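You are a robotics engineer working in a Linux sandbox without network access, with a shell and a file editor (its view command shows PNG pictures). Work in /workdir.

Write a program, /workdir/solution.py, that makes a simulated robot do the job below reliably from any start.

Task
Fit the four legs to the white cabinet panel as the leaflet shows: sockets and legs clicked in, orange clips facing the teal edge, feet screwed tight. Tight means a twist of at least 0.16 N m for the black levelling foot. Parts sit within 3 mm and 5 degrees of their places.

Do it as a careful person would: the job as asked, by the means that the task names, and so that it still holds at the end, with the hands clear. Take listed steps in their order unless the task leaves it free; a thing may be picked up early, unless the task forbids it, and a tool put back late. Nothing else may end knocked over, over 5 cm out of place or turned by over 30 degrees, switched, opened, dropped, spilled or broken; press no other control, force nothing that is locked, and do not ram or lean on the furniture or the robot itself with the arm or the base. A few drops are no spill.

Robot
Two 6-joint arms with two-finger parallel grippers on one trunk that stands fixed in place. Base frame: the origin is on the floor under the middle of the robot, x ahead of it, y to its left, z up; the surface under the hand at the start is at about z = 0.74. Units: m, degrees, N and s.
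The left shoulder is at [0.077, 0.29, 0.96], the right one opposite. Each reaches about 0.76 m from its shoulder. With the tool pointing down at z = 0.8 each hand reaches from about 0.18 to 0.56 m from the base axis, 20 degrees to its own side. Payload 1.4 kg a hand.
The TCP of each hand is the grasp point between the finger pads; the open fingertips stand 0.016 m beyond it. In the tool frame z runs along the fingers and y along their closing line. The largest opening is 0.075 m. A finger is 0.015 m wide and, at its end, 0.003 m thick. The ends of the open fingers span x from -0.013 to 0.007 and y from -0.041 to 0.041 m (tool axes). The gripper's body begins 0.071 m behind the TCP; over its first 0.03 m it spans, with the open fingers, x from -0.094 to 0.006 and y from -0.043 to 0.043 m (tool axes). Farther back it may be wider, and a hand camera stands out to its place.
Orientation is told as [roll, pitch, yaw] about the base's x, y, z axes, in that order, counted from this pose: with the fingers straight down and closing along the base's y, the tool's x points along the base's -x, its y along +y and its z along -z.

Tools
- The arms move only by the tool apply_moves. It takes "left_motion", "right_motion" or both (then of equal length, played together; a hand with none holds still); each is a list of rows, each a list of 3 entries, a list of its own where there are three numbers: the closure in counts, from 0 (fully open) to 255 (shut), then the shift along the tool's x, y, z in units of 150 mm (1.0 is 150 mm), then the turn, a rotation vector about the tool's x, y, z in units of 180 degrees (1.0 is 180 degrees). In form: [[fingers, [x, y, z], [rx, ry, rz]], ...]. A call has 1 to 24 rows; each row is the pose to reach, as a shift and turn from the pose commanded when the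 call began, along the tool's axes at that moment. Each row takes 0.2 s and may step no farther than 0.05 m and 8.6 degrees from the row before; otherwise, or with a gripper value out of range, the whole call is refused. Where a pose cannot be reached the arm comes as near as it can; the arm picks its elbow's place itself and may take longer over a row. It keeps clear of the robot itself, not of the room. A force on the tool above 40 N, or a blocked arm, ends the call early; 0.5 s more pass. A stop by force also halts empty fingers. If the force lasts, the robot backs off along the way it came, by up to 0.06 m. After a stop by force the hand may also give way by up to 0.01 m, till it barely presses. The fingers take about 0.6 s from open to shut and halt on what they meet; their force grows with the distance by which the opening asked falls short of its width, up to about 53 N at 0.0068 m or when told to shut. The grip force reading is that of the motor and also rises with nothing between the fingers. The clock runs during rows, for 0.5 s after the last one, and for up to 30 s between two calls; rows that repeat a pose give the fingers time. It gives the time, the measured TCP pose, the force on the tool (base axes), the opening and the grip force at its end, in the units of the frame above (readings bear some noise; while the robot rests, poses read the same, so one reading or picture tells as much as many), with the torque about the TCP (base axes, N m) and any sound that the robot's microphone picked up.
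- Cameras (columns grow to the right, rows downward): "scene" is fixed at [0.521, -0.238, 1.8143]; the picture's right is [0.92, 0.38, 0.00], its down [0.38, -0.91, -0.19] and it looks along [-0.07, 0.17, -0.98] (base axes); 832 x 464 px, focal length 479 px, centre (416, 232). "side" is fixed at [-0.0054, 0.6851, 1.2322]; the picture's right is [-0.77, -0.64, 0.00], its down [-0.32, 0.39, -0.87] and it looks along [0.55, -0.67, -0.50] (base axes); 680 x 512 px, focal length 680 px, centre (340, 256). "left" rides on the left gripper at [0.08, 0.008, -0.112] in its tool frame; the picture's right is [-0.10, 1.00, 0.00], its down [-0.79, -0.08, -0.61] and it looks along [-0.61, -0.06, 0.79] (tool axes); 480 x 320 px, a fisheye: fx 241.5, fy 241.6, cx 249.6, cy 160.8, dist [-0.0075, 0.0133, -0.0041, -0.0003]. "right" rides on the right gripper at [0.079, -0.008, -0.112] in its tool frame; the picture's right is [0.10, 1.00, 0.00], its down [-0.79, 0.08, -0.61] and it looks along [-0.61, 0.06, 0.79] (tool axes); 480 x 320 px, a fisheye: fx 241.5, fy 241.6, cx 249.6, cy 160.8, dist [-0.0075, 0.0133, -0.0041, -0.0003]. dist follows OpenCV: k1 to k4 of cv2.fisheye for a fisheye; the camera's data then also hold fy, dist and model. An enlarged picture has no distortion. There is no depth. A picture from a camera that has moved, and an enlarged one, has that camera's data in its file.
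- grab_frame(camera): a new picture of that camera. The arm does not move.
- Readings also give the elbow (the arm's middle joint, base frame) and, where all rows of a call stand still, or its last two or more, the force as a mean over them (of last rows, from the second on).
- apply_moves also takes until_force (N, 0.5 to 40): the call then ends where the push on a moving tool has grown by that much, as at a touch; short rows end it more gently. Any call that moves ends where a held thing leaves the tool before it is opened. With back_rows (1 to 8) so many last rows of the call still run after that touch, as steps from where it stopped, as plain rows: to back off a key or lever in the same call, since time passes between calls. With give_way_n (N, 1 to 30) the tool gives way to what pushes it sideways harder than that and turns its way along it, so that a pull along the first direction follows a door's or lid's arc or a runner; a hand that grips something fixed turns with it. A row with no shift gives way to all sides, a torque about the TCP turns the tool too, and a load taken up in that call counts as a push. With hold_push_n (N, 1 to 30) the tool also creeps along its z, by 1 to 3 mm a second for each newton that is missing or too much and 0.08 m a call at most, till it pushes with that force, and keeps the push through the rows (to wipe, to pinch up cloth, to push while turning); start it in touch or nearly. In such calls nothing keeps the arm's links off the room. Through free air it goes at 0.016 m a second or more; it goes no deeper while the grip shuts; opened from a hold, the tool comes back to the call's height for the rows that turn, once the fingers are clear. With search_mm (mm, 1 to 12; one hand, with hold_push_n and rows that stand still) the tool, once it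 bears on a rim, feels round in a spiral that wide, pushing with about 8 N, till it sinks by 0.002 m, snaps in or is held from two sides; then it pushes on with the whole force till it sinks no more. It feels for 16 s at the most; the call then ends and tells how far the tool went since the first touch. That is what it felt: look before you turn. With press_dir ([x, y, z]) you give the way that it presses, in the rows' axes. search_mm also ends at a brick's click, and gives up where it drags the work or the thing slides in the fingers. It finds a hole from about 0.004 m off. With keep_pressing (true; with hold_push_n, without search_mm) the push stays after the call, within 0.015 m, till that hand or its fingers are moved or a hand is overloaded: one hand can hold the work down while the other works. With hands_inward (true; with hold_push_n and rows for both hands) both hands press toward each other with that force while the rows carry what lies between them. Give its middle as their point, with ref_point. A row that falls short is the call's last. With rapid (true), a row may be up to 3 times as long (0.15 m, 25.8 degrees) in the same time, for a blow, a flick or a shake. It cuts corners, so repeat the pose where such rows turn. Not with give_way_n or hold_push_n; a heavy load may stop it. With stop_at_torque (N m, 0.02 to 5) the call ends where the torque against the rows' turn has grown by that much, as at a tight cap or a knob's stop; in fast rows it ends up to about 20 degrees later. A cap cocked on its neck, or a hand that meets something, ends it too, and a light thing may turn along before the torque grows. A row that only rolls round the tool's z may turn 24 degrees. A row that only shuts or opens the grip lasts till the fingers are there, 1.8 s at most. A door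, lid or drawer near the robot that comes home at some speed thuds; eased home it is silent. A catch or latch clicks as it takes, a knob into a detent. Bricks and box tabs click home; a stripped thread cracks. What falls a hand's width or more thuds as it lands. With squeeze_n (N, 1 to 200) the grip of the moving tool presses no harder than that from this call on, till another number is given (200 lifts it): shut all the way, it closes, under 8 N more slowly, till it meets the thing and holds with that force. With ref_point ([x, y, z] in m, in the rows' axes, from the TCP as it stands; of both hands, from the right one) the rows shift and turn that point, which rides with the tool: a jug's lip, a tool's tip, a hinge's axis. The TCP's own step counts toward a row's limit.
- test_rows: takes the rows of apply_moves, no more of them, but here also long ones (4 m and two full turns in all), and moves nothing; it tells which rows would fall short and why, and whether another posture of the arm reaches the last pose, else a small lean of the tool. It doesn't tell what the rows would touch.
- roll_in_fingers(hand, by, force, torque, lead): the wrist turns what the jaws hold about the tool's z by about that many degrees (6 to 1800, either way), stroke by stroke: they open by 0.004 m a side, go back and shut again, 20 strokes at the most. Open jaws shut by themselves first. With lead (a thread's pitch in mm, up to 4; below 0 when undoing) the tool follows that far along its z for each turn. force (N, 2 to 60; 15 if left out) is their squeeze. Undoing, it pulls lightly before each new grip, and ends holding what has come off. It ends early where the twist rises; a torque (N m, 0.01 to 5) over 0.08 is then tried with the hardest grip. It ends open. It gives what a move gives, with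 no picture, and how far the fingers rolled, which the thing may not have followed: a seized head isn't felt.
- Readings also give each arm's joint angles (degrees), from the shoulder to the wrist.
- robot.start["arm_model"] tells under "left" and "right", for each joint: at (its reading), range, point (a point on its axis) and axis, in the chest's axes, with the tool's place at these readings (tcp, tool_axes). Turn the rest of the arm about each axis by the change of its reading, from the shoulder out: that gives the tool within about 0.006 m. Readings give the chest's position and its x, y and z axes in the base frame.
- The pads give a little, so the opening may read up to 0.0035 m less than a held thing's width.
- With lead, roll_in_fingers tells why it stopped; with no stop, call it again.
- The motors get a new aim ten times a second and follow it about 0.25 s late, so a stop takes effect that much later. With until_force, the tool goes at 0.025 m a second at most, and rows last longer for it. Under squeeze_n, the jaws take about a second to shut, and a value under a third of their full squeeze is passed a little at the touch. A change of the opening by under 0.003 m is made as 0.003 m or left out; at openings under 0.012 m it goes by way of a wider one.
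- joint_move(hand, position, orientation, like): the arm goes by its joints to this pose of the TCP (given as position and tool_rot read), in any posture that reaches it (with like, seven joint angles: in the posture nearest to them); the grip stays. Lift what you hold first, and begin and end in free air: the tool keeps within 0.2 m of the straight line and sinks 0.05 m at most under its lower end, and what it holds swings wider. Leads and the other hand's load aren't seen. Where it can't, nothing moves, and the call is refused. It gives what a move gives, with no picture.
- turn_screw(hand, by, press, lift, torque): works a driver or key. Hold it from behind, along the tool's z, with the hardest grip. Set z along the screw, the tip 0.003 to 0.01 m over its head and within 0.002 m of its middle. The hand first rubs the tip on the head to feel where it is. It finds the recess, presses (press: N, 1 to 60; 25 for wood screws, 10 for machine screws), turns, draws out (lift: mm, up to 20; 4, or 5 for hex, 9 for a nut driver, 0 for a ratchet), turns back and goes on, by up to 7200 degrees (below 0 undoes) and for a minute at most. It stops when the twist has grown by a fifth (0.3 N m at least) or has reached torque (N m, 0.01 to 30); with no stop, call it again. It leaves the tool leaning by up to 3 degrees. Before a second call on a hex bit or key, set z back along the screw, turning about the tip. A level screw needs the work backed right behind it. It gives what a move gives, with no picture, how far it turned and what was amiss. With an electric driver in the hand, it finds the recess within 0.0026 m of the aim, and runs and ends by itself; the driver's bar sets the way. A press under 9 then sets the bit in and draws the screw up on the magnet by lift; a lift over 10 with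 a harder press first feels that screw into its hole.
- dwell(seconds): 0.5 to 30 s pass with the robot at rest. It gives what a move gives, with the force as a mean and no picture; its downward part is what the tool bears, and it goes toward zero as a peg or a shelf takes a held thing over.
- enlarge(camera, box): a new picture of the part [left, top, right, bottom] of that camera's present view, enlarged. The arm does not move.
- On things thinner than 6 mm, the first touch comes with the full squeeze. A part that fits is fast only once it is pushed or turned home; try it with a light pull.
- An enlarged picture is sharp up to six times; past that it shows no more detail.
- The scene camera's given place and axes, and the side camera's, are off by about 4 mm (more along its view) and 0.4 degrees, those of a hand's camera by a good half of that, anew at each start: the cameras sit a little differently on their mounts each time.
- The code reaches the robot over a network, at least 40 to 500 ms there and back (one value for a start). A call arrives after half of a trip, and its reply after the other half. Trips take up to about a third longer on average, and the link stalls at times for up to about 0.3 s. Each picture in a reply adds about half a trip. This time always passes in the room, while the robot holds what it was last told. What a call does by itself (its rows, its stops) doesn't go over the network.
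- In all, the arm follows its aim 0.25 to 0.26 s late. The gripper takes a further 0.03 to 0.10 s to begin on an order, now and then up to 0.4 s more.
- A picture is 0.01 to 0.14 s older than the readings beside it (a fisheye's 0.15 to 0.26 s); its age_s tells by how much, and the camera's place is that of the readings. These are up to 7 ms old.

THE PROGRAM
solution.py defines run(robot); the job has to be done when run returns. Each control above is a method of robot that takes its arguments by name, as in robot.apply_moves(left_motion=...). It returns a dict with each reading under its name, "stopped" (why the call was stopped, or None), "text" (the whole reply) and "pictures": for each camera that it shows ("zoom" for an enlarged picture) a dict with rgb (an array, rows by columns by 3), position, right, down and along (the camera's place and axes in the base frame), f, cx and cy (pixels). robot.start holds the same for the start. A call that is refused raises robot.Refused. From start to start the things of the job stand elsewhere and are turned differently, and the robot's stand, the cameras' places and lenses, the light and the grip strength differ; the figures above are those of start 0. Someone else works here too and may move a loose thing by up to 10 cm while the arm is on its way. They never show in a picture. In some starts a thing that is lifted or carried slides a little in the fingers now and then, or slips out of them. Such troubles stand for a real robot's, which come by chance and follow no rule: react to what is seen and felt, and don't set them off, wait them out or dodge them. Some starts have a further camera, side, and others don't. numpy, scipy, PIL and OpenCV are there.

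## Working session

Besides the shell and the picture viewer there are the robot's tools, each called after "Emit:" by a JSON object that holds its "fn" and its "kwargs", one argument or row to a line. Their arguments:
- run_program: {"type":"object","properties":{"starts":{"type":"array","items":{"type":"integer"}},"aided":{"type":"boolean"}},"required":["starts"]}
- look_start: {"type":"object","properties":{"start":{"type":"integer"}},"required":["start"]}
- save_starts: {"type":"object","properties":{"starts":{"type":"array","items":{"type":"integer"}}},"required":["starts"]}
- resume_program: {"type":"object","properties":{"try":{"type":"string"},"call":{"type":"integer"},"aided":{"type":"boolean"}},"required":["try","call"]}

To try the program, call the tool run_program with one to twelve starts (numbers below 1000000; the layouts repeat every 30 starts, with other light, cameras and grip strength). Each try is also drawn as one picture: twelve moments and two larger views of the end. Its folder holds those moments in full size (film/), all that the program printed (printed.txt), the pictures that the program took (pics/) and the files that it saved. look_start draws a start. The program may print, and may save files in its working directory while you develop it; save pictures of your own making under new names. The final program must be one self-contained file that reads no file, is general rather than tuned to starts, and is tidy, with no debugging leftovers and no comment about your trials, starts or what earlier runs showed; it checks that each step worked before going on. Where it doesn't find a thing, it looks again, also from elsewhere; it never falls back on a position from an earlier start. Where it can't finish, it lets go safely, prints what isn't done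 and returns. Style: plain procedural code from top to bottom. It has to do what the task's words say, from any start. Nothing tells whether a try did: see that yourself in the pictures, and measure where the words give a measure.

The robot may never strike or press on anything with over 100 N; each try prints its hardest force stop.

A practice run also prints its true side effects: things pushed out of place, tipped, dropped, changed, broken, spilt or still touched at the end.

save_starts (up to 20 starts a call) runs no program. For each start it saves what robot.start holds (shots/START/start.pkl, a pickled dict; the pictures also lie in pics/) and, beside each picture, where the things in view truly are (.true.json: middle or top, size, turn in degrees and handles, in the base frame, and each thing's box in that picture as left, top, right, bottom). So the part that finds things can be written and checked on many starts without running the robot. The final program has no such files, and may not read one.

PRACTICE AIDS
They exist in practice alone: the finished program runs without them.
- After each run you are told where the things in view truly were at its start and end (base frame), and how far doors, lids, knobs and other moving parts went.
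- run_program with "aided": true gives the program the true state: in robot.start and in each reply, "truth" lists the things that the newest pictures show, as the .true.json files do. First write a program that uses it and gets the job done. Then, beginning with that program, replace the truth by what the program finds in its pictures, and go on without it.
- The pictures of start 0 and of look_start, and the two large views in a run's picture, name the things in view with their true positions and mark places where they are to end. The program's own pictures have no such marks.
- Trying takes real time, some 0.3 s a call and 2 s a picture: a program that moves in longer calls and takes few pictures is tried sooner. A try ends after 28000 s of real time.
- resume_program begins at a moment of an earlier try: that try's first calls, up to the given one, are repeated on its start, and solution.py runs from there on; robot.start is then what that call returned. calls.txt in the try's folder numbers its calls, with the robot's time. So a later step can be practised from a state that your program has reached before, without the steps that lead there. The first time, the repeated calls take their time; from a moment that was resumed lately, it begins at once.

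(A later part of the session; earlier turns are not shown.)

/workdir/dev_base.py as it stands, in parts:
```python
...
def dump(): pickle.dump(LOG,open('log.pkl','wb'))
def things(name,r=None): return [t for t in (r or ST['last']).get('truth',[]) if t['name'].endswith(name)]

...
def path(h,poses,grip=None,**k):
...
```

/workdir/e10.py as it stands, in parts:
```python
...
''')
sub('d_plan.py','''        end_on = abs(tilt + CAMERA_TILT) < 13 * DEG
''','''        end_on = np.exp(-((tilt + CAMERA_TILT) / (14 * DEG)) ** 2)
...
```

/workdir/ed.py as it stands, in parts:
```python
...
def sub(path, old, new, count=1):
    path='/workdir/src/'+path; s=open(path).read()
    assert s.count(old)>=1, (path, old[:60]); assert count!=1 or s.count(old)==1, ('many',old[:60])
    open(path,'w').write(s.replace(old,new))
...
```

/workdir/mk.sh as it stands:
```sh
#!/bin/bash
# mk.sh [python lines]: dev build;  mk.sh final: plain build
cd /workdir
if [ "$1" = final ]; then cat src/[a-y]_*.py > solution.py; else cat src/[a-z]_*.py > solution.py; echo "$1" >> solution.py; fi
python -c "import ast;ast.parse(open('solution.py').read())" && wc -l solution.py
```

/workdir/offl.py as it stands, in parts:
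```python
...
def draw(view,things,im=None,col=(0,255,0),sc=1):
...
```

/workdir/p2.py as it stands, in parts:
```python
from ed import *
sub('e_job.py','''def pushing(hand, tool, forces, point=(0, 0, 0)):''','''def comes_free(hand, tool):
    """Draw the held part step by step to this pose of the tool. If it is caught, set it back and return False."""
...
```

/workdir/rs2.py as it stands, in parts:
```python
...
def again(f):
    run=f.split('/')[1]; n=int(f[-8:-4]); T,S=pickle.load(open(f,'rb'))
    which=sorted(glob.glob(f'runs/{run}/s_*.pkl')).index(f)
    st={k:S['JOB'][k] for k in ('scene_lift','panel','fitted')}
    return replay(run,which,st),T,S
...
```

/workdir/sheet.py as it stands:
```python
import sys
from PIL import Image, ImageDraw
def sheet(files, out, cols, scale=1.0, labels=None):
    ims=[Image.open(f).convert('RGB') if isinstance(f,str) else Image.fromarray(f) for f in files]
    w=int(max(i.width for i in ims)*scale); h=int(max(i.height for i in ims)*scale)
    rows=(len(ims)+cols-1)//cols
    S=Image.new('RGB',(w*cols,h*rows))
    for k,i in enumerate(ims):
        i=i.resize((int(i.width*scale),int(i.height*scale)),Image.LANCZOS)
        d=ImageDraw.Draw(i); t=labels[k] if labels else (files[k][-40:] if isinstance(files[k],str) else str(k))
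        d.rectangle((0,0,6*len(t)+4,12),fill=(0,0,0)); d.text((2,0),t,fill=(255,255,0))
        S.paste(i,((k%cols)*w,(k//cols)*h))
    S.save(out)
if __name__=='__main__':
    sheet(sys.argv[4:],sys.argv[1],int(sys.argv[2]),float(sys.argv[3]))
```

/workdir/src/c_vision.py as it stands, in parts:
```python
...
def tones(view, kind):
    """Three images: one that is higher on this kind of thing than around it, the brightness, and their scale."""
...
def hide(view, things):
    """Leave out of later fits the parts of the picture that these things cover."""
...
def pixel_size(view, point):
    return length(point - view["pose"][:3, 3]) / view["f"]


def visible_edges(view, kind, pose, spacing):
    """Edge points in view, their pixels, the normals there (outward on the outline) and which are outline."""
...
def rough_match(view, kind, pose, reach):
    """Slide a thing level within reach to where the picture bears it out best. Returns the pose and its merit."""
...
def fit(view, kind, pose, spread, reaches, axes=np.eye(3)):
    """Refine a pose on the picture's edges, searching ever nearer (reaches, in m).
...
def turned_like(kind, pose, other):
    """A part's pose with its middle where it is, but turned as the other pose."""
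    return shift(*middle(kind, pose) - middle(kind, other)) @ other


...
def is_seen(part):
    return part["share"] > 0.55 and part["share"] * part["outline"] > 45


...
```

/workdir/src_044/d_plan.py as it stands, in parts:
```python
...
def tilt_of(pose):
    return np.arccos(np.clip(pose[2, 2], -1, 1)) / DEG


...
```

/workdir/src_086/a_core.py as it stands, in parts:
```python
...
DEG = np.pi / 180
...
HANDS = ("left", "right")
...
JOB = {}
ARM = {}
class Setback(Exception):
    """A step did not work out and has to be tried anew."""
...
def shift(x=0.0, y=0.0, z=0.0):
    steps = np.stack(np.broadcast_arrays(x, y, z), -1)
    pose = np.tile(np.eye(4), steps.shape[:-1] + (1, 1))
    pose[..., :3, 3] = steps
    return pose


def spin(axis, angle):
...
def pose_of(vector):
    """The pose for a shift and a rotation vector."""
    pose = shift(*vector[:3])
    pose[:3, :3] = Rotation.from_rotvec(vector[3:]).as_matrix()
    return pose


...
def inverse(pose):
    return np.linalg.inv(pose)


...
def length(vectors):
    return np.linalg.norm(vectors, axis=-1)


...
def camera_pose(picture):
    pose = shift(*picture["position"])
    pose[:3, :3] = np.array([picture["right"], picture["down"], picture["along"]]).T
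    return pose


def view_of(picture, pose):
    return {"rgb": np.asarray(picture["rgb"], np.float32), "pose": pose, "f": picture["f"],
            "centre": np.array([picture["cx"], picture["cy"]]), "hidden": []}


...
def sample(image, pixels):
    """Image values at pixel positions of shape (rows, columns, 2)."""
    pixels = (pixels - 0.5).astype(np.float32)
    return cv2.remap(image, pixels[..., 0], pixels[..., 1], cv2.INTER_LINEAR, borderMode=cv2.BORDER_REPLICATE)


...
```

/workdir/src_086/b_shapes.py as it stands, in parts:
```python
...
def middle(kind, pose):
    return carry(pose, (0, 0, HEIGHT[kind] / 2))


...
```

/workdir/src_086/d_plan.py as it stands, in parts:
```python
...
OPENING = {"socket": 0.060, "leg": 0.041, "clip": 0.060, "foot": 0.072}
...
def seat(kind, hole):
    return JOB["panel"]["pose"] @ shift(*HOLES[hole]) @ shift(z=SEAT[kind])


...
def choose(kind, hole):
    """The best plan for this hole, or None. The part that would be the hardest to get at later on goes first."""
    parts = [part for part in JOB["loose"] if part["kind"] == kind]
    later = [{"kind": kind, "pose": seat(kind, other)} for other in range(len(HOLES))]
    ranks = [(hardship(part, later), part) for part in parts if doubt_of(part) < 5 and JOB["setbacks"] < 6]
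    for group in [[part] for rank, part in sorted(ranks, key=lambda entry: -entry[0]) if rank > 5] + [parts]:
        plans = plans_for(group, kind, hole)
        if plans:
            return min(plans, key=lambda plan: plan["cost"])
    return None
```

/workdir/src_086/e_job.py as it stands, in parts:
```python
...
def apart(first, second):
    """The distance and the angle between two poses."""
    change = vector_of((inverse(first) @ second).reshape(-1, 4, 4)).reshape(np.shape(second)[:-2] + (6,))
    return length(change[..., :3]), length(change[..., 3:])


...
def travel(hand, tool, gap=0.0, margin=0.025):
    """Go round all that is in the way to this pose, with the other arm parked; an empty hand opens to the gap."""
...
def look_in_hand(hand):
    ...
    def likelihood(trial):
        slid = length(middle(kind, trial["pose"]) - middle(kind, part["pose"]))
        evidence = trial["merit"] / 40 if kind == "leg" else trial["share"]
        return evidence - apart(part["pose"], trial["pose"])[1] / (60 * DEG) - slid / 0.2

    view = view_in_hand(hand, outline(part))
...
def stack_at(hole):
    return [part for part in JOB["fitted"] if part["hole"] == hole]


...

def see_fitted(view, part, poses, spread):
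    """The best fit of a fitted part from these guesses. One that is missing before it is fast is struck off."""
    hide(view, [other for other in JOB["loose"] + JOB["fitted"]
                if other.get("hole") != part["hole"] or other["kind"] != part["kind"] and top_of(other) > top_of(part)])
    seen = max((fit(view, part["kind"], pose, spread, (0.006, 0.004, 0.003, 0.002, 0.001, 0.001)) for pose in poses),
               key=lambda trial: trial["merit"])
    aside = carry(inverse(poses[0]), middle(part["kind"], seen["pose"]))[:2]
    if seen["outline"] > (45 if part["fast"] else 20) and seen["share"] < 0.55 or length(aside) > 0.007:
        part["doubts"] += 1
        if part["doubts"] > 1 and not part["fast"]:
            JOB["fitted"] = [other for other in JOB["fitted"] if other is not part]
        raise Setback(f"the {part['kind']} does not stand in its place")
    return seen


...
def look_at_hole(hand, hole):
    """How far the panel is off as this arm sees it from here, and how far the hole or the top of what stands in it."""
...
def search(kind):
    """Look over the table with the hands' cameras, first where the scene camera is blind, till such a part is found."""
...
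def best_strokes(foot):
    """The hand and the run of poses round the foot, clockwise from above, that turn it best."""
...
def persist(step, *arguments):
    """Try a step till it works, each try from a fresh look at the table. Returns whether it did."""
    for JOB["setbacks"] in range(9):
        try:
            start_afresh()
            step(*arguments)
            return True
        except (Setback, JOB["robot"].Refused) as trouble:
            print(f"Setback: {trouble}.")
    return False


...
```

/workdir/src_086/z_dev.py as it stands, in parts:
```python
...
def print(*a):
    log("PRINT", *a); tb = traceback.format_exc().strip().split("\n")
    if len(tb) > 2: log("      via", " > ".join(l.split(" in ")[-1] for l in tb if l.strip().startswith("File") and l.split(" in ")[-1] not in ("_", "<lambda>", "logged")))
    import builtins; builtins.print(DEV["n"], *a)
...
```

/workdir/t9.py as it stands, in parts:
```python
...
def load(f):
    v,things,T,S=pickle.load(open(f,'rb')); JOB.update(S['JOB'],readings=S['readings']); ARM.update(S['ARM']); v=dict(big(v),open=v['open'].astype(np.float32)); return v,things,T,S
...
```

View /workdir/o.png

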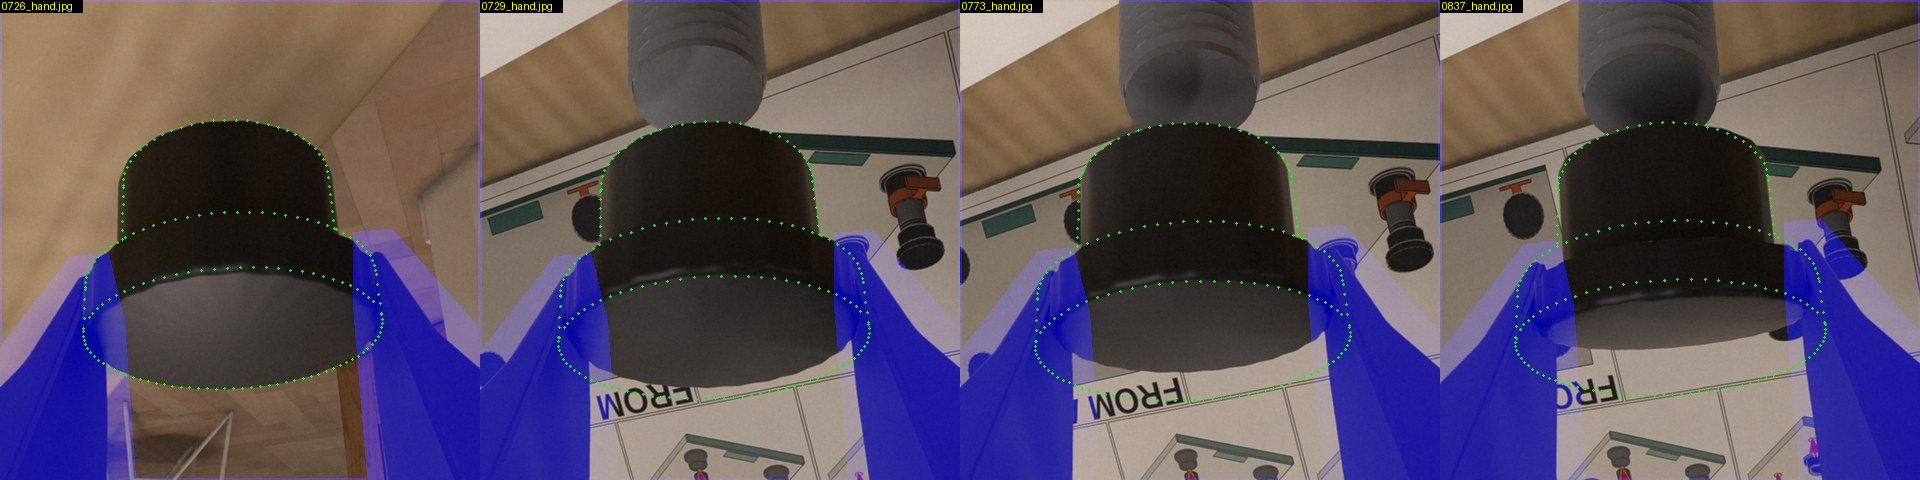

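```bash
cd /workdir && cat > t100.py <<'EOF'
import os,sys,re
os.environ['OMP_NUM_THREADS']='1'; os.environ['OPENBLAS_NUM_THREADS']='1'
exec(open('/workdir/t9.py').read().split("if __name__")[0])
cv2.setNumThreads(1)
rows=[]
for f in sorted(glob.glob('/workdir/runs/0[4-8]*/log.txt')):
    kind=None
    for l in open(f):
        m=re.search(r"STEP \('(\w+)'",l)
        if m: kind=m.group(1)
        m=re.search(r"^(\d+)\s+in_hand share (\S+) found (\d+) moved \[(.*?)\] \[(.*?)\] err\[(.*?)\] tilt (\d+)/(\d+)",l)
        if m and kind=='foot':
            p=f[:-7]+'z_%04d_hand.pkl'%int(m.group(1))
            if os.path.exists(p): rows.append((p,*[np.array(m.group(k).split(),float) for k in (4,5,6)],int(m.group(8))))
out=[]
for p,mv,rot,err,tt in rows[int(sys.argv[1])::2]:
    try: v,things,T,S=load(p)
    except Exception as e: continue
    hand=[h for h in HANDS if ARM[h]['held']][0]
    if ARM[hand]['held']['kind']!='foot': continue
    after=things[0]['pose']; tool=after@inverse(ARM[hand]['held']['grip']); R=tool[:3,:3]
    c=middle('foot',after); truec=c-err/1000
    before=shift(*(c-R@mv/1000))@pose_of(np.r_[0,0,0,-R@rot*DEG])@shift(*-c)@after
    grip=inverse(tool)@before
    spread=np.array([0.004,0.001,0.004,0.02,0.04,0.02]); slides=shift([0,-0.007,0.007,0,0],0,[0,0,0,-0.007,0.007])[:,None]
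    v['plain']=False
    G=(tool@slides@spin('y',np.arange(-24,25,6)*DEG)@grip).reshape(-1,4,4)
    tr=[]
    for g in G:
        t=fit(v,'foot',g,spread,(0.004,0.003,0.002,0.002,0.001,0.001),R)
        if any(length(middle('foot',t['pose'])-middle('foot',o['pose']))<0.0007 and apart(t['pose'],o['pose'])[1]<1.5*DEG and o['share']>=t['share'] for o in tr): continue
        pose,sp=t['pose'],spread*(1,1,1,1,2.5,1)
        if apart(before,pose)[1]<7*DEG: pose,sp[3:]=turned_like('foot',pose,before),0.003
        t['final']=fit(v,'foot',pose,sp,(0.002,0.001,0.001),R)
        w,px,n,outer=visible_edges(v,'foot',t['pose'],0.002); size=pixel_size(v,c)
        ok=outer&(sample(v['open'],px[:,None])[:,0]>0.99) if len(px) else outer
        t['inside']=sample(tones(v,'foot')[1],px[ok][:,None]-np.array([0.0007,0.0015,0.0025,0.005,0.008])[:,None]/size*n[ok][:,None])/3 if ok.any() else np.zeros((1,5))
        tr.append(t)
    out.append(dict(p=p,before=before,true=truec,tt=tt,tr=tr,err=err))
pickle.dump(out,open('t100_%s.pkl'%sys.argv[1],'wb')); print(len(out))
EOF
time ( (timeout 420 python t100.py 0 &) ; timeout 420 python t100.py 1; sleep 8 ); ls -la t100_*.pkl
```

```text
177
176
-rw-r--r-- 1 agent agent 11959001 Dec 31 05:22 t100_0.pkl
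-rw-r--r-- 1 agent agent 13032576 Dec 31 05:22 t100_1.pkl
real	3m12.836s
user	3m1.157s
sys	0m0.391s
```

```bash
cd /workdir && cat > t101.py <<'EOF'
exec(open('/workdir/offl.py').read())
np.set_printoptions(precision=1,suppress=True)
D=pickle.load(open('t100_0.pkl','rb'))+pickle.load(open('t100_1.pkl','rb'))
D=[d for d in D if d['tt']<30]
for d in D:
    for t in d['tr']:
        t['slid']=length(middle('foot',t['pose'])-middle('foot',d['before'])); t['ang']=apart(d['before'],t['pose'])[1]
        t['e']=middle('foot',t['final']['pose'])-d['true']
        I=t['inside']; t['bright']=np.mean(I[:,1]>1.6*I[:,3:].max(1)+15)
    d['e0']=middle('foot',d['before'])-d['true']
def ev(name,rule,show=False):
    E=[];bad=[]
    for d in D:
        t=max(d['tr'],key=rule); e=t['e'] if t['share']>0.55 and t['outline']>25 else d['e0']
        E.append(length(e[:2])*1000)
        if E[-1]>4: bad.append((d['p'][14:-9],round(E[-1],1),round(length(d['e0'][:2])*1000,1)))
    E=np.array(E); print('%-28s mean %.2f  >3: %d  >4: %d  >5: %d'%(name,E.mean(),(E>3).sum(),(E>4).sum(),(E>5).sum()), bad if show else '')
print(len(D))
for s in (0.2,0.1,0.05,0.03,0.02): ev('slid/%g'%s,lambda t:t['share']-t['ang']/(60*DEG)-t['slid']/s,s in(0.2,0.03))
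for k in (0.5,1,2):
  for s in (0.2,0.05): ev('bright %g slid/%g'%(k,s),lambda t:t['share']-k*t['bright']-t['ang']/(60*DEG)-t['slid']/s,k==1)
for s in (0.2,0.05): ev('merit slid/%g'%s,lambda t:t['merit']/80-t['ang']/(60*DEG)-t['slid']/s,True)
ev('oracle',lambda t:-length(t['e'][:2]) if t['share']>0.55 else -9)
for d in D:
    if any(k in d['p'] for k in('334/z_0729','203/z_0880','204/z_1113')):
        print(d['p'])
        for t in sorted(d['tr'],key=lambda t:-t['share']+t['ang'])[:6]: print('   share %.2f n%d merit %.0f slid %.1f ang %.1f bright %.2f'%(t['share'],t['outline'],t['merit'],t['slid']*1000,t['ang']/DEG,t['bright']),t['e']*1000)
EOF
python t101.py
```

```text
350
slid/0.2                     mean 2.18  >3: 77  >4: 27  >5: 13 [('041_start131/z_1160', np.float64(5.5), np.float64(4.5)), ('043_start133/z_0493', np.float64(5.2), np.float64(3.0)), ('043_start133/z_0917', np.float64(4.4), np.float64(3.8)), ('043_start135/z_0899', np.float64(4.1), np.float64(2.0)), ('043_start136/z_0552', np.float64(5.6), np.float64(3.2)), ('052_start203/z_0840', np.float64(4.8), np.float64(6.9)), ('052_start203/z_0880', np.float64(6.9), np.float64(7.8)), ('052_start208/z_0717', np.float64(10.0), np.float64(7.5)), ('052_start208/z_0872', np.float64(9.9), np.float64(7.9)), ('058_start214/z_0520', np.float64(5.2), np.float64(4.1)), ('058_start214/z_0797', np.float64(4.9), np.float64(4.1)), ('058_start215/z_0890', np.float64(4.8), np.float64(4.1)), ('058_start215/z_1047', np.float64(5.3), np.float64(3.3)), ('058_start218/z_0982', np.float64(4.7), np.float64(3.1)), ('058_start219/z_0623', np.float64(4.4), np.float64(5.5)), ('058_start219/z_0799', np.float64(4.2), np.float64(3.3)), ('087_start334/z_0952', np.float64(7.8), np.float64(11.6)), ('041_start128/z_0838', np.float64(4.4), np.float64(6.2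)), ('043_start136/z_0554', np.float64(4.8), np.float64(4.2)), ('043_start138/z_0683', np.float64(5.1), np.float64(4.9)), ('052_start202/z_0903', np.float64(6.0), np.float64(6.3)), ('052_start203/z_0882', np.float64(4.6), np.float64(4.2)), ('058_start215/z_1050', np.float64(4.1), np.float64(4.1)), ('063_start226/z_0566', np.float64(4.7), np.float64(4.4)), ('063_start232/z_1062', np.float64(4.2), np.float64(4.1)), ('087_start334/z_0729', np.float64(6.8), np.float64(2.2)), ('087_start334/z_0837', np.float64(10.8), np.float64(9.6))]
slid/0.1                     mean 2.19  >3: 77  >4: 27  >5: 13 
slid/0.05                    mean 2.19  >3: 77  >4: 27  >5: 13 
slid/0.03                    mean 2.19  >3: 77  >4: 27  >5: 13 [('041_start131/z_1160', np.float64(5.5), np.float64(4.5)), ('043_start133/z_0493', np.float64(5.2), np.float64(3.0)), ('043_start133/z_0917', np.float64(4.3), np.float64(3.8)), ('043_start135/z_0899', np.float64(4.1), np.float64(2.0)), ('043_start136/z_0552', np.float64(5.6), np.float64(3.2)), ('052_start203/z_0840', np.float64(4.8), np.float64(6.9)), ('052_start203/z_0880', np.float64(6.9), np.float64(7.8)), ('052_start208/z_0717', np.float64(10.0), np.float64(7.5)), ('052_start208/z_0872', np.float64(9.8), np.float64(7.9)), ('058_start214/z_0520', np.float64(5.1), np.float64(4.1)), ('058_start214/z_0797', np.float64(4.9), np.float64(4.1)), ('058_start215/z_0890', np.float64(4.8), np.float64(4.1)), ('058_start215/z_1047', np.float64(5.3), np.float64(3.3)), ('058_start218/z_0982', np.float64(4.7), np.float64(3.1)), ('058_start219/z_0623', np.float64(4.4), np.float64(5.5)), ('058_start219/z_0799', np.float64(4.2), np.float64(3.3)), ('087_start334/z_0773', np.float64(9.1), np.float64(5.5)), ('087_start334/z_0952', np.float64(9.9), np.float64(11.6)), ('041_start128/z_0838',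 np.float64(4.4), np.float64(6.2)), ('043_start136/z_0554', np.float64(4.8), np.float64(4.2)), ('043_start138/z_0683', np.float64(5.1), np.float64(4.9)), ('052_start202/z_0903', np.float64(6.0), np.float64(6.3)), ('052_start203/z_0882', np.float64(4.6), np.float64(4.2)), ('058_start215/z_1050', np.float64(4.1), np.float64(4.1)), ('063_start226/z_0566', np.float64(4.7), np.float64(4.4)), ('063_start232/z_1062', np.float64(4.2), np.float64(4.1)), ('087_start334/z_0837', np.float64(10.8), np.float64(9.6))]
slid/0.02                    mean 2.16  >3: 77  >4: 26  >5: 12 
bright 0.5 slid/0.2          mean 2.17  >3: 76  >4: 26  >5: 12 
bright 0.5 slid/0.05         mean 2.18  >3: 77  >4: 27  >5: 13 
bright 1 slid/0.2            mean 2.17  >3: 76  >4: 26  >5: 12 [('041_start131/z_1160', np.float64(5.5), np.float64(4.5)), ('043_start133/z_0493', np.float64(5.2), np.float64(3.0)), ('043_start133/z_0917', np.float64(4.4), np.float64(3.8)), ('043_start135/z_0899', np.float64(4.1), np.float64(2.0)), ('043_start136/z_0552', np.float64(5.6), np.float64(3.2)), ('052_start203/z_0840', np.float64(4.8), np.float64(6.9)), ('052_start203/z_0880', np.float64(6.9), np.float64(7.8)), ('052_start208/z_0717', np.float64(10.0), np.float64(7.5)), ('052_start208/z_0872', np.float64(9.9), np.float64(7.9)), ('058_start214/z_0520', np.float64(5.2), np.float64(4.1)), ('058_start214/z_0797', np.float64(4.9), np.float64(4.1)), ('058_start215/z_0890', np.float64(4.8), np.float64(4.1)), ('058_start215/z_1047', np.float64(5.3), np.float64(3.3)), ('058_start218/z_0982', np.float64(4.7), np.float64(3.1)), ('058_start219/z_0623', np.float64(4.4), np.float64(5.5)), ('058_start219/z_0799', np.float64(4.2), np.float64(3.3)), ('087_start334/z_0952', np.float64(7.8), np.float64(11.6)), ('041_start128/z_0838', np.float64(4.4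), np.float64(6.2)), ('043_start136/z_0554', np.float64(4.8), np.float64(4.2)), ('043_start138/z_0683', np.float64(5.1), np.float64(4.9)), ('052_start202/z_0903', np.float64(6.0), np.float64(6.3)), ('052_start203/z_0882', np.float64(4.6), np.float64(4.2)), ('058_start215/z_1050', np.float64(4.1), np.float64(4.1)), ('063_start226/z_0566', np.float64(4.7), np.float64(4.4)), ('063_start232/z_1062', np.float64(4.2), np.float64(4.1)), ('087_start334/z_0837', np.float64(10.8), np.float64(9.6))]
bright 1 slid/0.05           mean 2.16  >3: 76  >4: 26  >5: 12 [('041_start131/z_1160', np.float64(5.5), np.float64(4.5)), ('043_start133/z_0493', np.float64(5.2), np.float64(3.0)), ('043_start133/z_0917', np.float64(4.3), np.float64(3.8)), ('043_start135/z_0899', np.float64(4.1), np.float64(2.0)), ('043_start136/z_0552', np.float64(5.6), np.float64(3.2)), ('052_start203/z_0840', np.float64(4.8), np.float64(6.9)), ('052_start203/z_0880', np.float64(6.9), np.float64(7.8)), ('052_start208/z_0717', np.float64(10.0), np.float64(7.5)), ('052_start208/z_0872', np.float64(9.8), np.float64(7.9)), ('058_start214/z_0520', np.float64(5.2), np.float64(4.1)), ('058_start214/z_0797', np.float64(4.9), np.float64(4.1)), ('058_start215/z_0890', np.float64(4.8), np.float64(4.1)), ('058_start215/z_1047', np.float64(5.3), np.float64(3.3)), ('058_start218/z_0982', np.float64(4.7), np.float64(3.1)), ('058_start219/z_0623', np.float64(4.4), np.float64(5.5)), ('058_start219/z_0799', np.float64(4.2), np.float64(3.3)), ('087_start334/z_0952', np.float64(7.8), np.float64(11.6)), ('041_start128/z_0838', np.float64(4.4), np.float64(6.2)), ('043_start136/z_0554', np.float64(4.8), np.float64(4.2)), ('043_start138/z_0683', np.float64(5.1), np.float64(4.9)), ('052_start202/z_0903', np.float64(6.0), np.float64(6.3)), ('052_start203/z_0882',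 np.float64(4.6), np.float64(4.2)), ('058_start215/z_1050', np.float64(4.1), np.float64(4.1)), ('063_start226/z_0566', np.float64(4.7), np.float64(4.4)), ('063_start232/z_1062', np.float64(4.2), np.float64(4.1)), ('087_start334/z_0837', np.float64(10.8), np.float64(9.6))]
bright 2 slid/0.2            mean 2.18  >3: 76  >4: 27  >5: 13 
bright 2 slid/0.05           mean 2.18  >3: 76  >4: 27  >5: 13 
merit slid/0.2               mean 2.17  >3: 76  >4: 26  >5: 12 [('041_start131/z_1160', np.float64(5.4), np.float64(4.5)), ('043_start133/z_0493', np.float64(5.2), np.float64(3.0)), ('043_start133/z_0917', np.float64(4.3), np.float64(3.8)), ('043_start135/z_0899', np.float64(4.1), np.float64(2.0)), ('043_start136/z_0552', np.float64(5.6), np.float64(3.2)), ('052_start203/z_0840', np.float64(4.8), np.float64(6.9)), ('052_start203/z_0880', np.float64(6.9), np.float64(7.8)), ('052_start208/z_0717', np.float64(10.0), np.float64(7.5)), ('052_start208/z_0872', np.float64(9.8), np.float64(7.9)), ('058_start214/z_0520', np.float64(5.2), np.float64(4.1)), ('058_start214/z_0797', np.float64(4.9), np.float64(4.1)), ('058_start215/z_0890', np.float64(4.8), np.float64(4.1)), ('058_start215/z_1047', np.float64(5.3), np.float64(3.3)), ('058_start218/z_0982', np.float64(4.7), np.float64(3.1)), ('058_start219/z_0623', np.float64(4.4), np.float64(5.5)), ('058_start219/z_0799', np.float64(4.2), np.float64(3.3)), ('087_start334/z_0952', np.float64(9.9), np.float64(11.6)), ('041_start128/z_0838', np.float64(4.4), np.float64(6.2)), ('043_start136/z_0554', np.float64(4.7), np.float64(4.2)), ('043_start138/z_0683', np.float64(5.1), np.float64(4.9)), ('052_start202/z_0903', np.float64(6.0), np.float64(6.3)), ('052_start203/z_0882', np.float64(4.6), np.float64(4.2)), ('058_start215/z_1050', np.float64(4.1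), np.float64(4.1)), ('063_start226/z_0566', np.float64(4.7), np.float64(4.4)), ('063_start232/z_1062', np.float64(4.2), np.float64(4.1)), ('087_start334/z_0837', np.float64(10.8), np.float64(9.6))]
merit slid/0.05              mean 2.18  >3: 77  >4: 27  >5: 13 [('041_start131/z_1160', np.float64(5.4), np.float64(4.5)), ('043_start133/z_0493', np.float64(5.2), np.float64(3.0)), ('043_start133/z_0917', np.float64(4.3), np.float64(3.8)), ('043_start135/z_0899', np.float64(4.1), np.float64(2.0)), ('043_start136/z_0552', np.float64(5.6), np.float64(3.2)), ('052_start203/z_0840', np.float64(4.8), np.float64(6.9)), ('052_start203/z_0880', np.float64(6.9), np.float64(7.8)), ('052_start208/z_0717', np.float64(10.0), np.float64(7.5)), ('052_start208/z_0872', np.float64(9.8), np.float64(7.9)), ('058_start214/z_0520', np.float64(5.2), np.float64(4.1)), ('058_start214/z_0797', np.float64(4.9), np.float64(4.1)), ('058_start215/z_0890', np.float64(4.8), np.float64(4.1)), ('058_start215/z_1047', np.float64(5.3), np.float64(3.3)), ('058_start218/z_0982', np.float64(4.7), np.float64(3.1)), ('058_start219/z_0623', np.float64(4.4), np.float64(5.5)), ('058_start219/z_0799', np.float64(4.2), np.float64(3.3)), ('087_start334/z_0773', np.float64(9.1), np.float64(5.5)), ('087_start334/z_0952', np.float64(9.9), np.float64(11.6)), ('041_start128/z_0838', np.float64(4.4), np.float64(6.2)), ('043_start136/z_0554', np.float64(4.7), np.float64(4.2)), ('043_start138/z_0683', np.float64(5.1), np.float64(4.9)), ('052_start202/z_0903', np.float64(6.0), np.float64(6.3)), ('052_start203/z_0882', np.float64(4.6), np.float64(4.2)), ('058_start215/z_1050', np.float64(4.1), np.float64(4.1)), ('063_start226/z_0566', np.float64(4.7), np.float64(4.4)), ('063_start232/z_1062', np.float64(4.2), np.float64(4.1)), ('087_start334/z_0837',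 np.float64(10.8), np.float64(9.6))]
oracle                       mean 1.45  >3: 42  >4: 13  >5: 6 
/workdir/runs/052_start203/z_0880_hand.pkl
   share 0.92 n77 merit 38 slid 5.8 ang 0.6 bright 0.11 [-6.8  1.1  4.4]
   share 0.92 n77 merit 32 slid 4.8 ang 1.7 bright 0.00 [-6.8  1.   4.4]
   share 0.85 n74 merit 32 slid 7.6 ang 1.0 bright 0.00 [-6.9  1.2  4.5]
   share 0.84 n74 merit 32 slid 7.4 ang 1.0 bright 0.00 [-6.9  1.2  4.5]
   share 0.81 n70 merit 28 slid 13.7 ang 2.5 bright 0.23 [-9.3  4.7  7.6]
   share 0.87 n73 merit 20 slid 13.1 ang 5.8 bright 0.15 [-7.9  2.7  5.8]
/workdir/runs/052_start204/z_1113_hand.pkl
   share 1.00 n73 merit 47 slid 7.4 ang 2.9 bright 0.00 [ 1.7 -0.3 -0.5]
   share 0.99 n72 merit 43 slid 6.6 ang 3.9 bright 0.00 [ 1.7 -0.3 -0.5]
   share 0.79 n72 merit 18 slid 8.1 ang 5.7 bright 0.12 [ 1.6 -0.3 -0.5]
   share 0.77 n75 merit 21 slid 7.9 ang 6.2 bright 0.16 [ 1.6 -0.2 -0.4]
   share 0.74 n74 merit 18 slid 8.0 ang 7.5 bright 0.19 [ 0.6  0.1 -0.5]
   share 0.57 n66 merit 12 slid 6.6 ang 0.6 bright 0.06 [-4.7 -0.4 12.5]
/workdir/runs/087_start334/z_0729_hand.pkl
   share 0.97 n74 merit 43 slid 6.2 ang 0.9 bright 0.32 [-6.6  1.5  3.8]
   share 0.96 n78 merit 43 slid 2.0 ang 2.0 bright 0.00 [-2.1 -0.8 -0.6]
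   share 0.95 n78 merit 42 slid 1.7 ang 1.7 bright 0.00 [-2.1 -0.8 -0.6]
   share 0.93 n75 merit 30 slid 3.8 ang 3.7 bright 0.00 [-2.4 -0.6 -0.4]
   share 0.91 n78 merit 26 slid 5.5 ang 5.9 bright 0.00 [-6.1  1.2  3.2]
   share 0.78 n79 merit 30 slid 0.3 ang 0.1 bright 0.00 [-2.1 -0.8 -0.6]
```

```bash
cd /workdir && cat > /tmp/e.py <<'EOF'
from ed import *
sub('e_job.py','''/ (60 * DEG) - slid / 0.2
''','''/ (60 * DEG) - slid / (0.05 if kind == "foot" else 0.2)
''')
sub('e_job.py','''def see_fitted(view, part, poses, spread):
    """The best fit of a fitted part from these guesses. One that is missing before it is fast is struck off."""
''','''def find_cocked(view, seated):
    """If a foot sits askew on top of its leg instead of in this pose, count it as a loose part."""
    leans = spin("z", np.arange(0, 360, 45)[:, None] * DEG) @ spin("y", np.array([12, 25]) * DEG)
    guesses = [rough_match(view, "foot", pose, 0.008)[0] for pose in seated @ shift(z=0.005) @ leans.reshape(-1, 4, 4)]
    seen = max((fit(view, "foot", pose, (0.004, 0.004, 0.003, 0.2, 0.2, 0.2), (0.004, 0.003, 0.002, 0.001, 0.001))
                for pose in guesses), key=lambda trial: trial["merit"])
    if is_seen(seen) and seen["share"] > 0.75:
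        JOB["loose"].append(dict(seen, hidden=True, cocked=True))


def see_fitted(view, part, poses, spread):
    """The best fit of a fitted part from these guesses. One that is missing before it is fast is struck off."""
''')
sub('e_job.py','''            JOB["fitted"] = [other for other in JOB["fitted"] if other is not part]
        raise Setback(f"the {part['kind']} does not stand''','''            JOB["fitted"] = [other for other in JOB["fitted"] if other is not part]
            if part["kind"] == "foot":
                find_cocked(view, poses[0])
        raise Setback(f"the {part['kind']} does not stand''')
sub('e_job.py','''    for JOB["setbacks"] in range(9):
''','''    for attempt in range(18):
        JOB["setbacks"] = attempt % 9
''')
sub('e_job.py','''    """Try a step till it works, each try from a fresh look at the table. Returns whether it did."""
''','''    """Try a step till it works, each try from a fresh look at the table. Returns whether it did.

    With each setback the plans grow more varied and accept tighter places; a second round begins strictly again.
    """
''')
sub('d_plan.py','''    """The best plan for this hole, or None. The part that would be the hardest to get at later on goes first."""
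    parts = [part for part in JOB["loose"] if part["kind"] == kind]
''','''    """The best plan for this hole, or None.

    A foot that sits cocked on the leg goes first, and else the part that would be the hardest to get at later on.
    """
    parts = [part for part in JOB["loose"] if part["kind"] == kind]
    parts = [part for part in parts if part.get("cocked")] or parts
''')
EOF
PYTHONPATH=. python /tmp/e.py; awk 'length>120 {print FILENAME": "FNR}' src/[a-y]_*.py
cat > t102.py <<'EOF'
exec(open('/workdir/offl.py').read())
import json
from PIL import Image
np.set_printoptions(precision=3,suppress=True)
T,S=pickle.load(open('runs/087_start332/s_0648.pkl','rb')); JOB.update(S['JOB'],readings=S['readings']); ARM.update(S['ARM'])
print([(p['kind'],p['hole'],p['fast']) for p in JOB['fitted']])
S['JOB']['fitted'].append({"kind":"foot","pose":seat("foot",1),"hole":1,"doubts":1,"presses":0,"turned":0.0,"fast":False})
pickle.dump((T,S),open('c332.pkl','wb'))
ims=[]
for n in (769,784):
    T,S=pickle.load(open('c332.pkl','rb')); JOB.update(S['JOB'],readings=S['readings']); JOB['loose']=[p for p in JOB['loose'] if p['pose'][1,3]>-0.2]
    j=json.load(open('runs/086_start332/pics/%d_zoom.json'%n)); j['rgb']=np.array(Image.open('runs/086_start332/pics/%d_zoom.png'%n).convert('RGB'))
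    v=view_of(j,camera_pose(j)); v['plain']=False; v['on_camera']=np.eye(4); hide(v,[])
    p=rough_match(v,'panel',JOB['panel']['pose'],0.04)[0]
    p=fit(v,'panel',p,(0.02,0.02,0.02,0.08,0.08,0.08),(0.02,0.015,0.01,0.006,0.004,0.002,0.001,0.001)); v['pose']=JOB['panel']['pose']@inverse(p['pose'])@v['pose']
    foot=JOB['fitted'][-1]
    try: see_fitted(v,foot,[foot['pose']],(0.002,0.002,0.006,0.05,0.05,0.01)); print('seen in place')
    except Setback as e: print(e)
    c=[q for q in JOB['loose'] if q.get('cocked')]
    print('panel',p['share'],[(q['share'],q['outline'],q['merit'],tilt_of(q['pose']),(q['pose'][:3,3]-foot['pose'][:3,3])*1000) for q in c])
    ims.append(draw(v,c+[JOB['panel']]+[q for q in stack_at(1) if q['kind']=='socket']))
    t=time.time(); pl=choose('foot',1); print(None if not pl else (pl['hand'],pl['cost'],pl['part'].get('cocked'),'stroke' in pl,'spot' in pl),time.time()-t)
sheet(ims,'o.png',2,1.0,['a','b'])
EOF
python t102.py
```

```text
[('socket', 0, True), ('socket', 1, True), ('socket', 2, True), ('socket', 3, True), ('leg', 0, True), ('leg', 1, True), ('leg', 2, True), ('leg', 3, True), ('clip', 2, True), ('clip', 3, True), ('foot', 0, True)]
the foot does not stand in its place
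panel 0.3956718066254178 [(np.float64(0.8737864077669902), np.int64(103), np.float64(45.625), np.float64(28.648281972326096), array([-10.755,   7.281,   0.086]))]
('right', np.float64(0.4279024069381489), True, False, False) 0.4185600280761719
the foot does not stand in its place
panel 0.4168612517137578 []
('right', np.float64(0.43744740970881196), None, False, False) 1.0083518028259277
```

View /workdir/o.png

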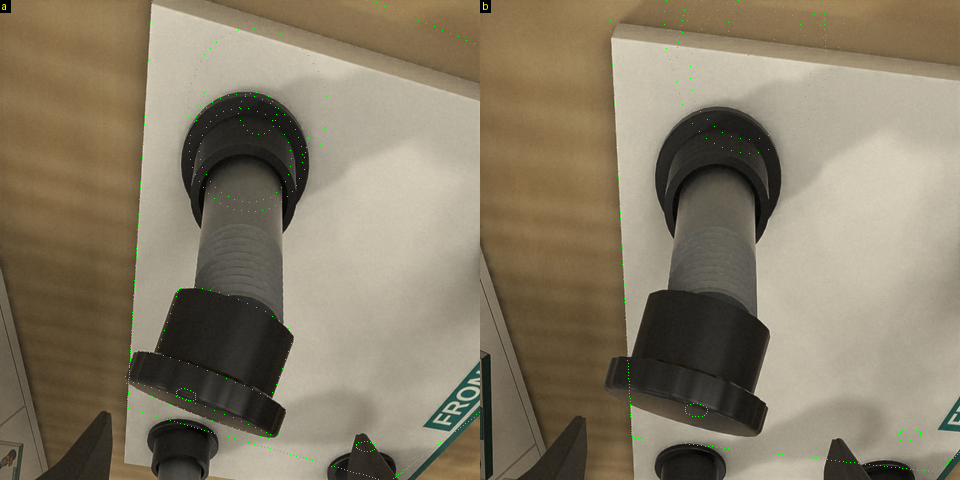

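```bash
cd /workdir && cat > x_cocked.py <<'EOF'
def script():
    JOB["loose"] = []
    def screw_tight(foot):
        hand, tools = best_strokes(foot)
        travel(hand, shift(z=0.035) @ tools[0], OPENING["foot"])
        look_at_hole(hand, foot["hole"])
        print("foot seen in place")
        raise KeyboardInterrupt
    globals()["screw_tight"] = screw_tight
    persist(fit_part, "foot", 1)
DEV.update(resume="/workdir/c332.pkl", script=script, verbose=1)
EOF
./mk.sh "$(cat x_cocked.py)"
```

```text
2429 solution.py
```

Emit:
{"fn": "resume_program", "kwargs": {
  "try": "086_start332",
  "call": 720,
  "aided": true
}}

```text
start 332: the program ran to its end; ended at 1381 s after 54 calls; force stops 0; side effects: none; picture: runs/088_start332/film.png
truly, at the start (base frame, m): white cabinet panel middle [0.432, -0.029, 0.749], turned -92.0 degrees; orange plinth clip middle [0.563, 0.221, 0.748], turned 175.0 degrees; orange plinth clip middle [0.649, -0.358, 0.748], turned -112.0 degrees; black leg socket middle [0.377, 0.227, 0.764], turned -82.0 degrees; grey cabinet leg middle [0.238, 0.315, 0.756], turned -106.0 degrees; black levelling foot middle [0.229, 0.2, 0.757], turned 158.0 degrees; black leg socket middle [0.411, -0.27, 0.764], turned -87.0 degrees; grey cabinet leg middle [0.491, -0.4, 0.756], turned 140.0 degrees; black levelling foot middle [0.204, -0.132, 0.757], turned 45.0 degrees; black leg socket middle [0.466, 0.239, 0.764], turned -82.0 degrees; grey cabinet leg middle [0.498, 0.35, 0.756], turned 43.0 degrees; black levelling foot middle [0.344, 0.333, 0.757], turned -34.0 degrees; black leg socket middle [0.569, -0.257, 0.76], turned 153.0 degrees; grey cabinet leg middle [0.378, -0.365, 0.756], turned -74.0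 degrees; black levelling foot middle [0.259, -0.233, 0.757], turned -172.0 degrees; bar handle middle [0.351, -0.517, 0.894], turned -91.0 degrees
truly, at the end (base frame, m): white cabinet panel middle [0.429, -0.027, 0.749], turned -92.0 degrees; orange plinth clip middle [0.351, 0.08, 0.794], turned -91.0 degrees; orange plinth clip middle [0.344, -0.13, 0.794], turned -92.0 degrees; black leg socket middle [0.361, 0.08, 0.766], turned 48.0 degrees; grey cabinet leg middle [0.361, 0.08, 0.813], turned 89.0 degrees; black levelling foot middle [0.229, 0.2, 0.757], turned 158.0 degrees; black leg socket middle [0.504, -0.135, 0.766], turned -84.0 degrees; grey cabinet leg middle [0.354, -0.13, 0.813], turned 103.0 degrees; black levelling foot middle [0.204, -0.132, 0.757], turned 45.0 degrees; black leg socket middle [0.511, 0.075, 0.766], turned -78.0 degrees; grey cabinet leg middle [0.511, 0.075, 0.813], turned 94.0 degrees; black levelling foot middle [0.511, 0.075, 0.859], turned -130.0 degrees; black leg socket middle [0.354, -0.13, 0.766], turned -126.0 degrees; grey cabinet leg middle [0.504, -0.135, 0.813], turned 116.0 degrees; black levelling foot middle [0.504, -0.135, 0.871], turned 92.0 degrees; socket rack middle [0.456, -0.268, 0.748], turned -87.0 degrees
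660 Setback: the foot does not stand in its place.
702 foot seen in place
```

```bash
cd /workdir && grep -v "steer" runs/088_start332/log.txt | cut -c1-170; ./mk.sh final && awk 'length>120' solution.py | wc -l && rm -rf src_089 && cp -r src src_089 && cp solution.py solution_089.py && diff solution_086.py solution.py | head -70; python -m pyflakes solution.py 2>&1 | head
```

```text
655 survey ff panel [437.9 -30.9] 178.4 off [ 4.9 -3.8  0. ]
655 STEP ('foot', 1) t 1125
660   at_hole share 0.95 found 119 moved [ 0.6 -0.3  0.2] [ 0.1 -0.   0. ] | foot 0.18 106 top [-1.2 -0.9 -1.6] tilt 2.0 | foot 0.21 108 top [3.9 9.  3. ] tilt 10.9 | foo
660 PRINT Setback: the foot does not stand in its place.
660       via persist > fit_part > screw_tight > look_at_hole > see_fitted
670 survey fff panel [437.9 -30.9] 178.4 off [ 4.9 -3.8  0. ]
670 STEP ('foot', 1) t 1141
670  plan right 0.8 [ 515.  -129.6  871.4] tilt 38 
673   look_at share 0.93 found 110 moved [-1.7  0.8 -0.8] 1deg err[-0.6 -2.   1.6] tilt 39/38
682   shut 0.0549 tilt 17
685   in_hand share 0.88 found 82 moved [ 1.  -0.5 -0.7] [ 0.1 -0.  -0.1] err[-2.1 -1.3  3.5] tilt 39/38
688   in_hand share 0.85 found 82 moved [-0.   0.1  0. ] [ 0. -0. -0.] err[-3.5 -1.4  1.2] tilt 1/1
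689   at_hole share 0.98 found 45 moved [-1.1 -2.3  0.6] [-0.3 -0.  -0.2] | leg 0.74 157 top [ 1.3 -0.  -0.1] tilt 1.4
694    push 5 [ 0.3 -0.1 -0.9]
695   enters True [-3.1  1.7 -3.9] tilt 45
696   sinks True [-2.6  1.6 -0.9]
702   at_hole share 1.00 found 107 moved [-0.1 -2.   0.1] [ 0.1  0.  -0.3] | foot 1.00 111 top [-0.2  0.5 -0.2] tilt 1.4
702 PRINT foot seen in place
702 END t 1194
2236 solution.py
0
1331c1331,1334
<     """The best plan for this hole, or None. The part that would be the hardest to get at later on goes first."""
---
>     """The best plan for this hole, or None.
> 
>     A foot that sits cocked on the leg goes first, and else the part that would be the hardest to get at later on.
>     """
1332a1336
>     parts = [part for part in parts if part.get("cocked")] or parts
1596c1600
<         return evidence - apart(part["pose"], trial["pose"])[1] / (60 * DEG) - slid / 0.2
---
>         return evidence - apart(part["pose"], trial["pose"])[1] / (60 * DEG) - slid / (0.05 if kind == "foot" else 0.2)
1641a1646,1655
> def find_cocked(view, seated):
>     """If a foot sits askew on top of its leg instead of in this pose, count it as a loose part."""
>     leans = spin("z", np.arange(0, 360, 45)[:, None] * DEG) @ spin("y", np.array([12, 25]) * DEG)
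>     guesses = [rough_match(view, "foot", pose, 0.008)[0] for pose in seated @ shift(z=0.005) @ leans.reshape(-1, 4, 4)]
>     seen = max((fit(view, "foot", pose, (0.004, 0.004, 0.003, 0.2, 0.2, 0.2), (0.004, 0.003, 0.002, 0.001, 0.001))
>                 for pose in guesses), key=lambda trial: trial["merit"])
>     if is_seen(seen) and seen["share"] > 0.75:
>         JOB["loose"].append(dict(seen, hidden=True, cocked=True))
> 
> 
1652a1667,1668
>             if part["kind"] == "foot":
>                 find_cocked(view, poses[0])
2154,2155c2170,2175
<     """Try a step till it works, each try from a fresh look at the table. Returns whether it did."""
<     for JOB["setbacks"] in range(9):
---
>     """Try a step till it works, each try from a fresh look at the table. Returns whether it did.
> 
>     With each setback the plans grow more varied and accept tighter places; a second round begins strictly again.
>     """
>     for attempt in range(18):
>         JOB["setbacks"] = attempt % 9
python3.13: No module named pyflakes
```

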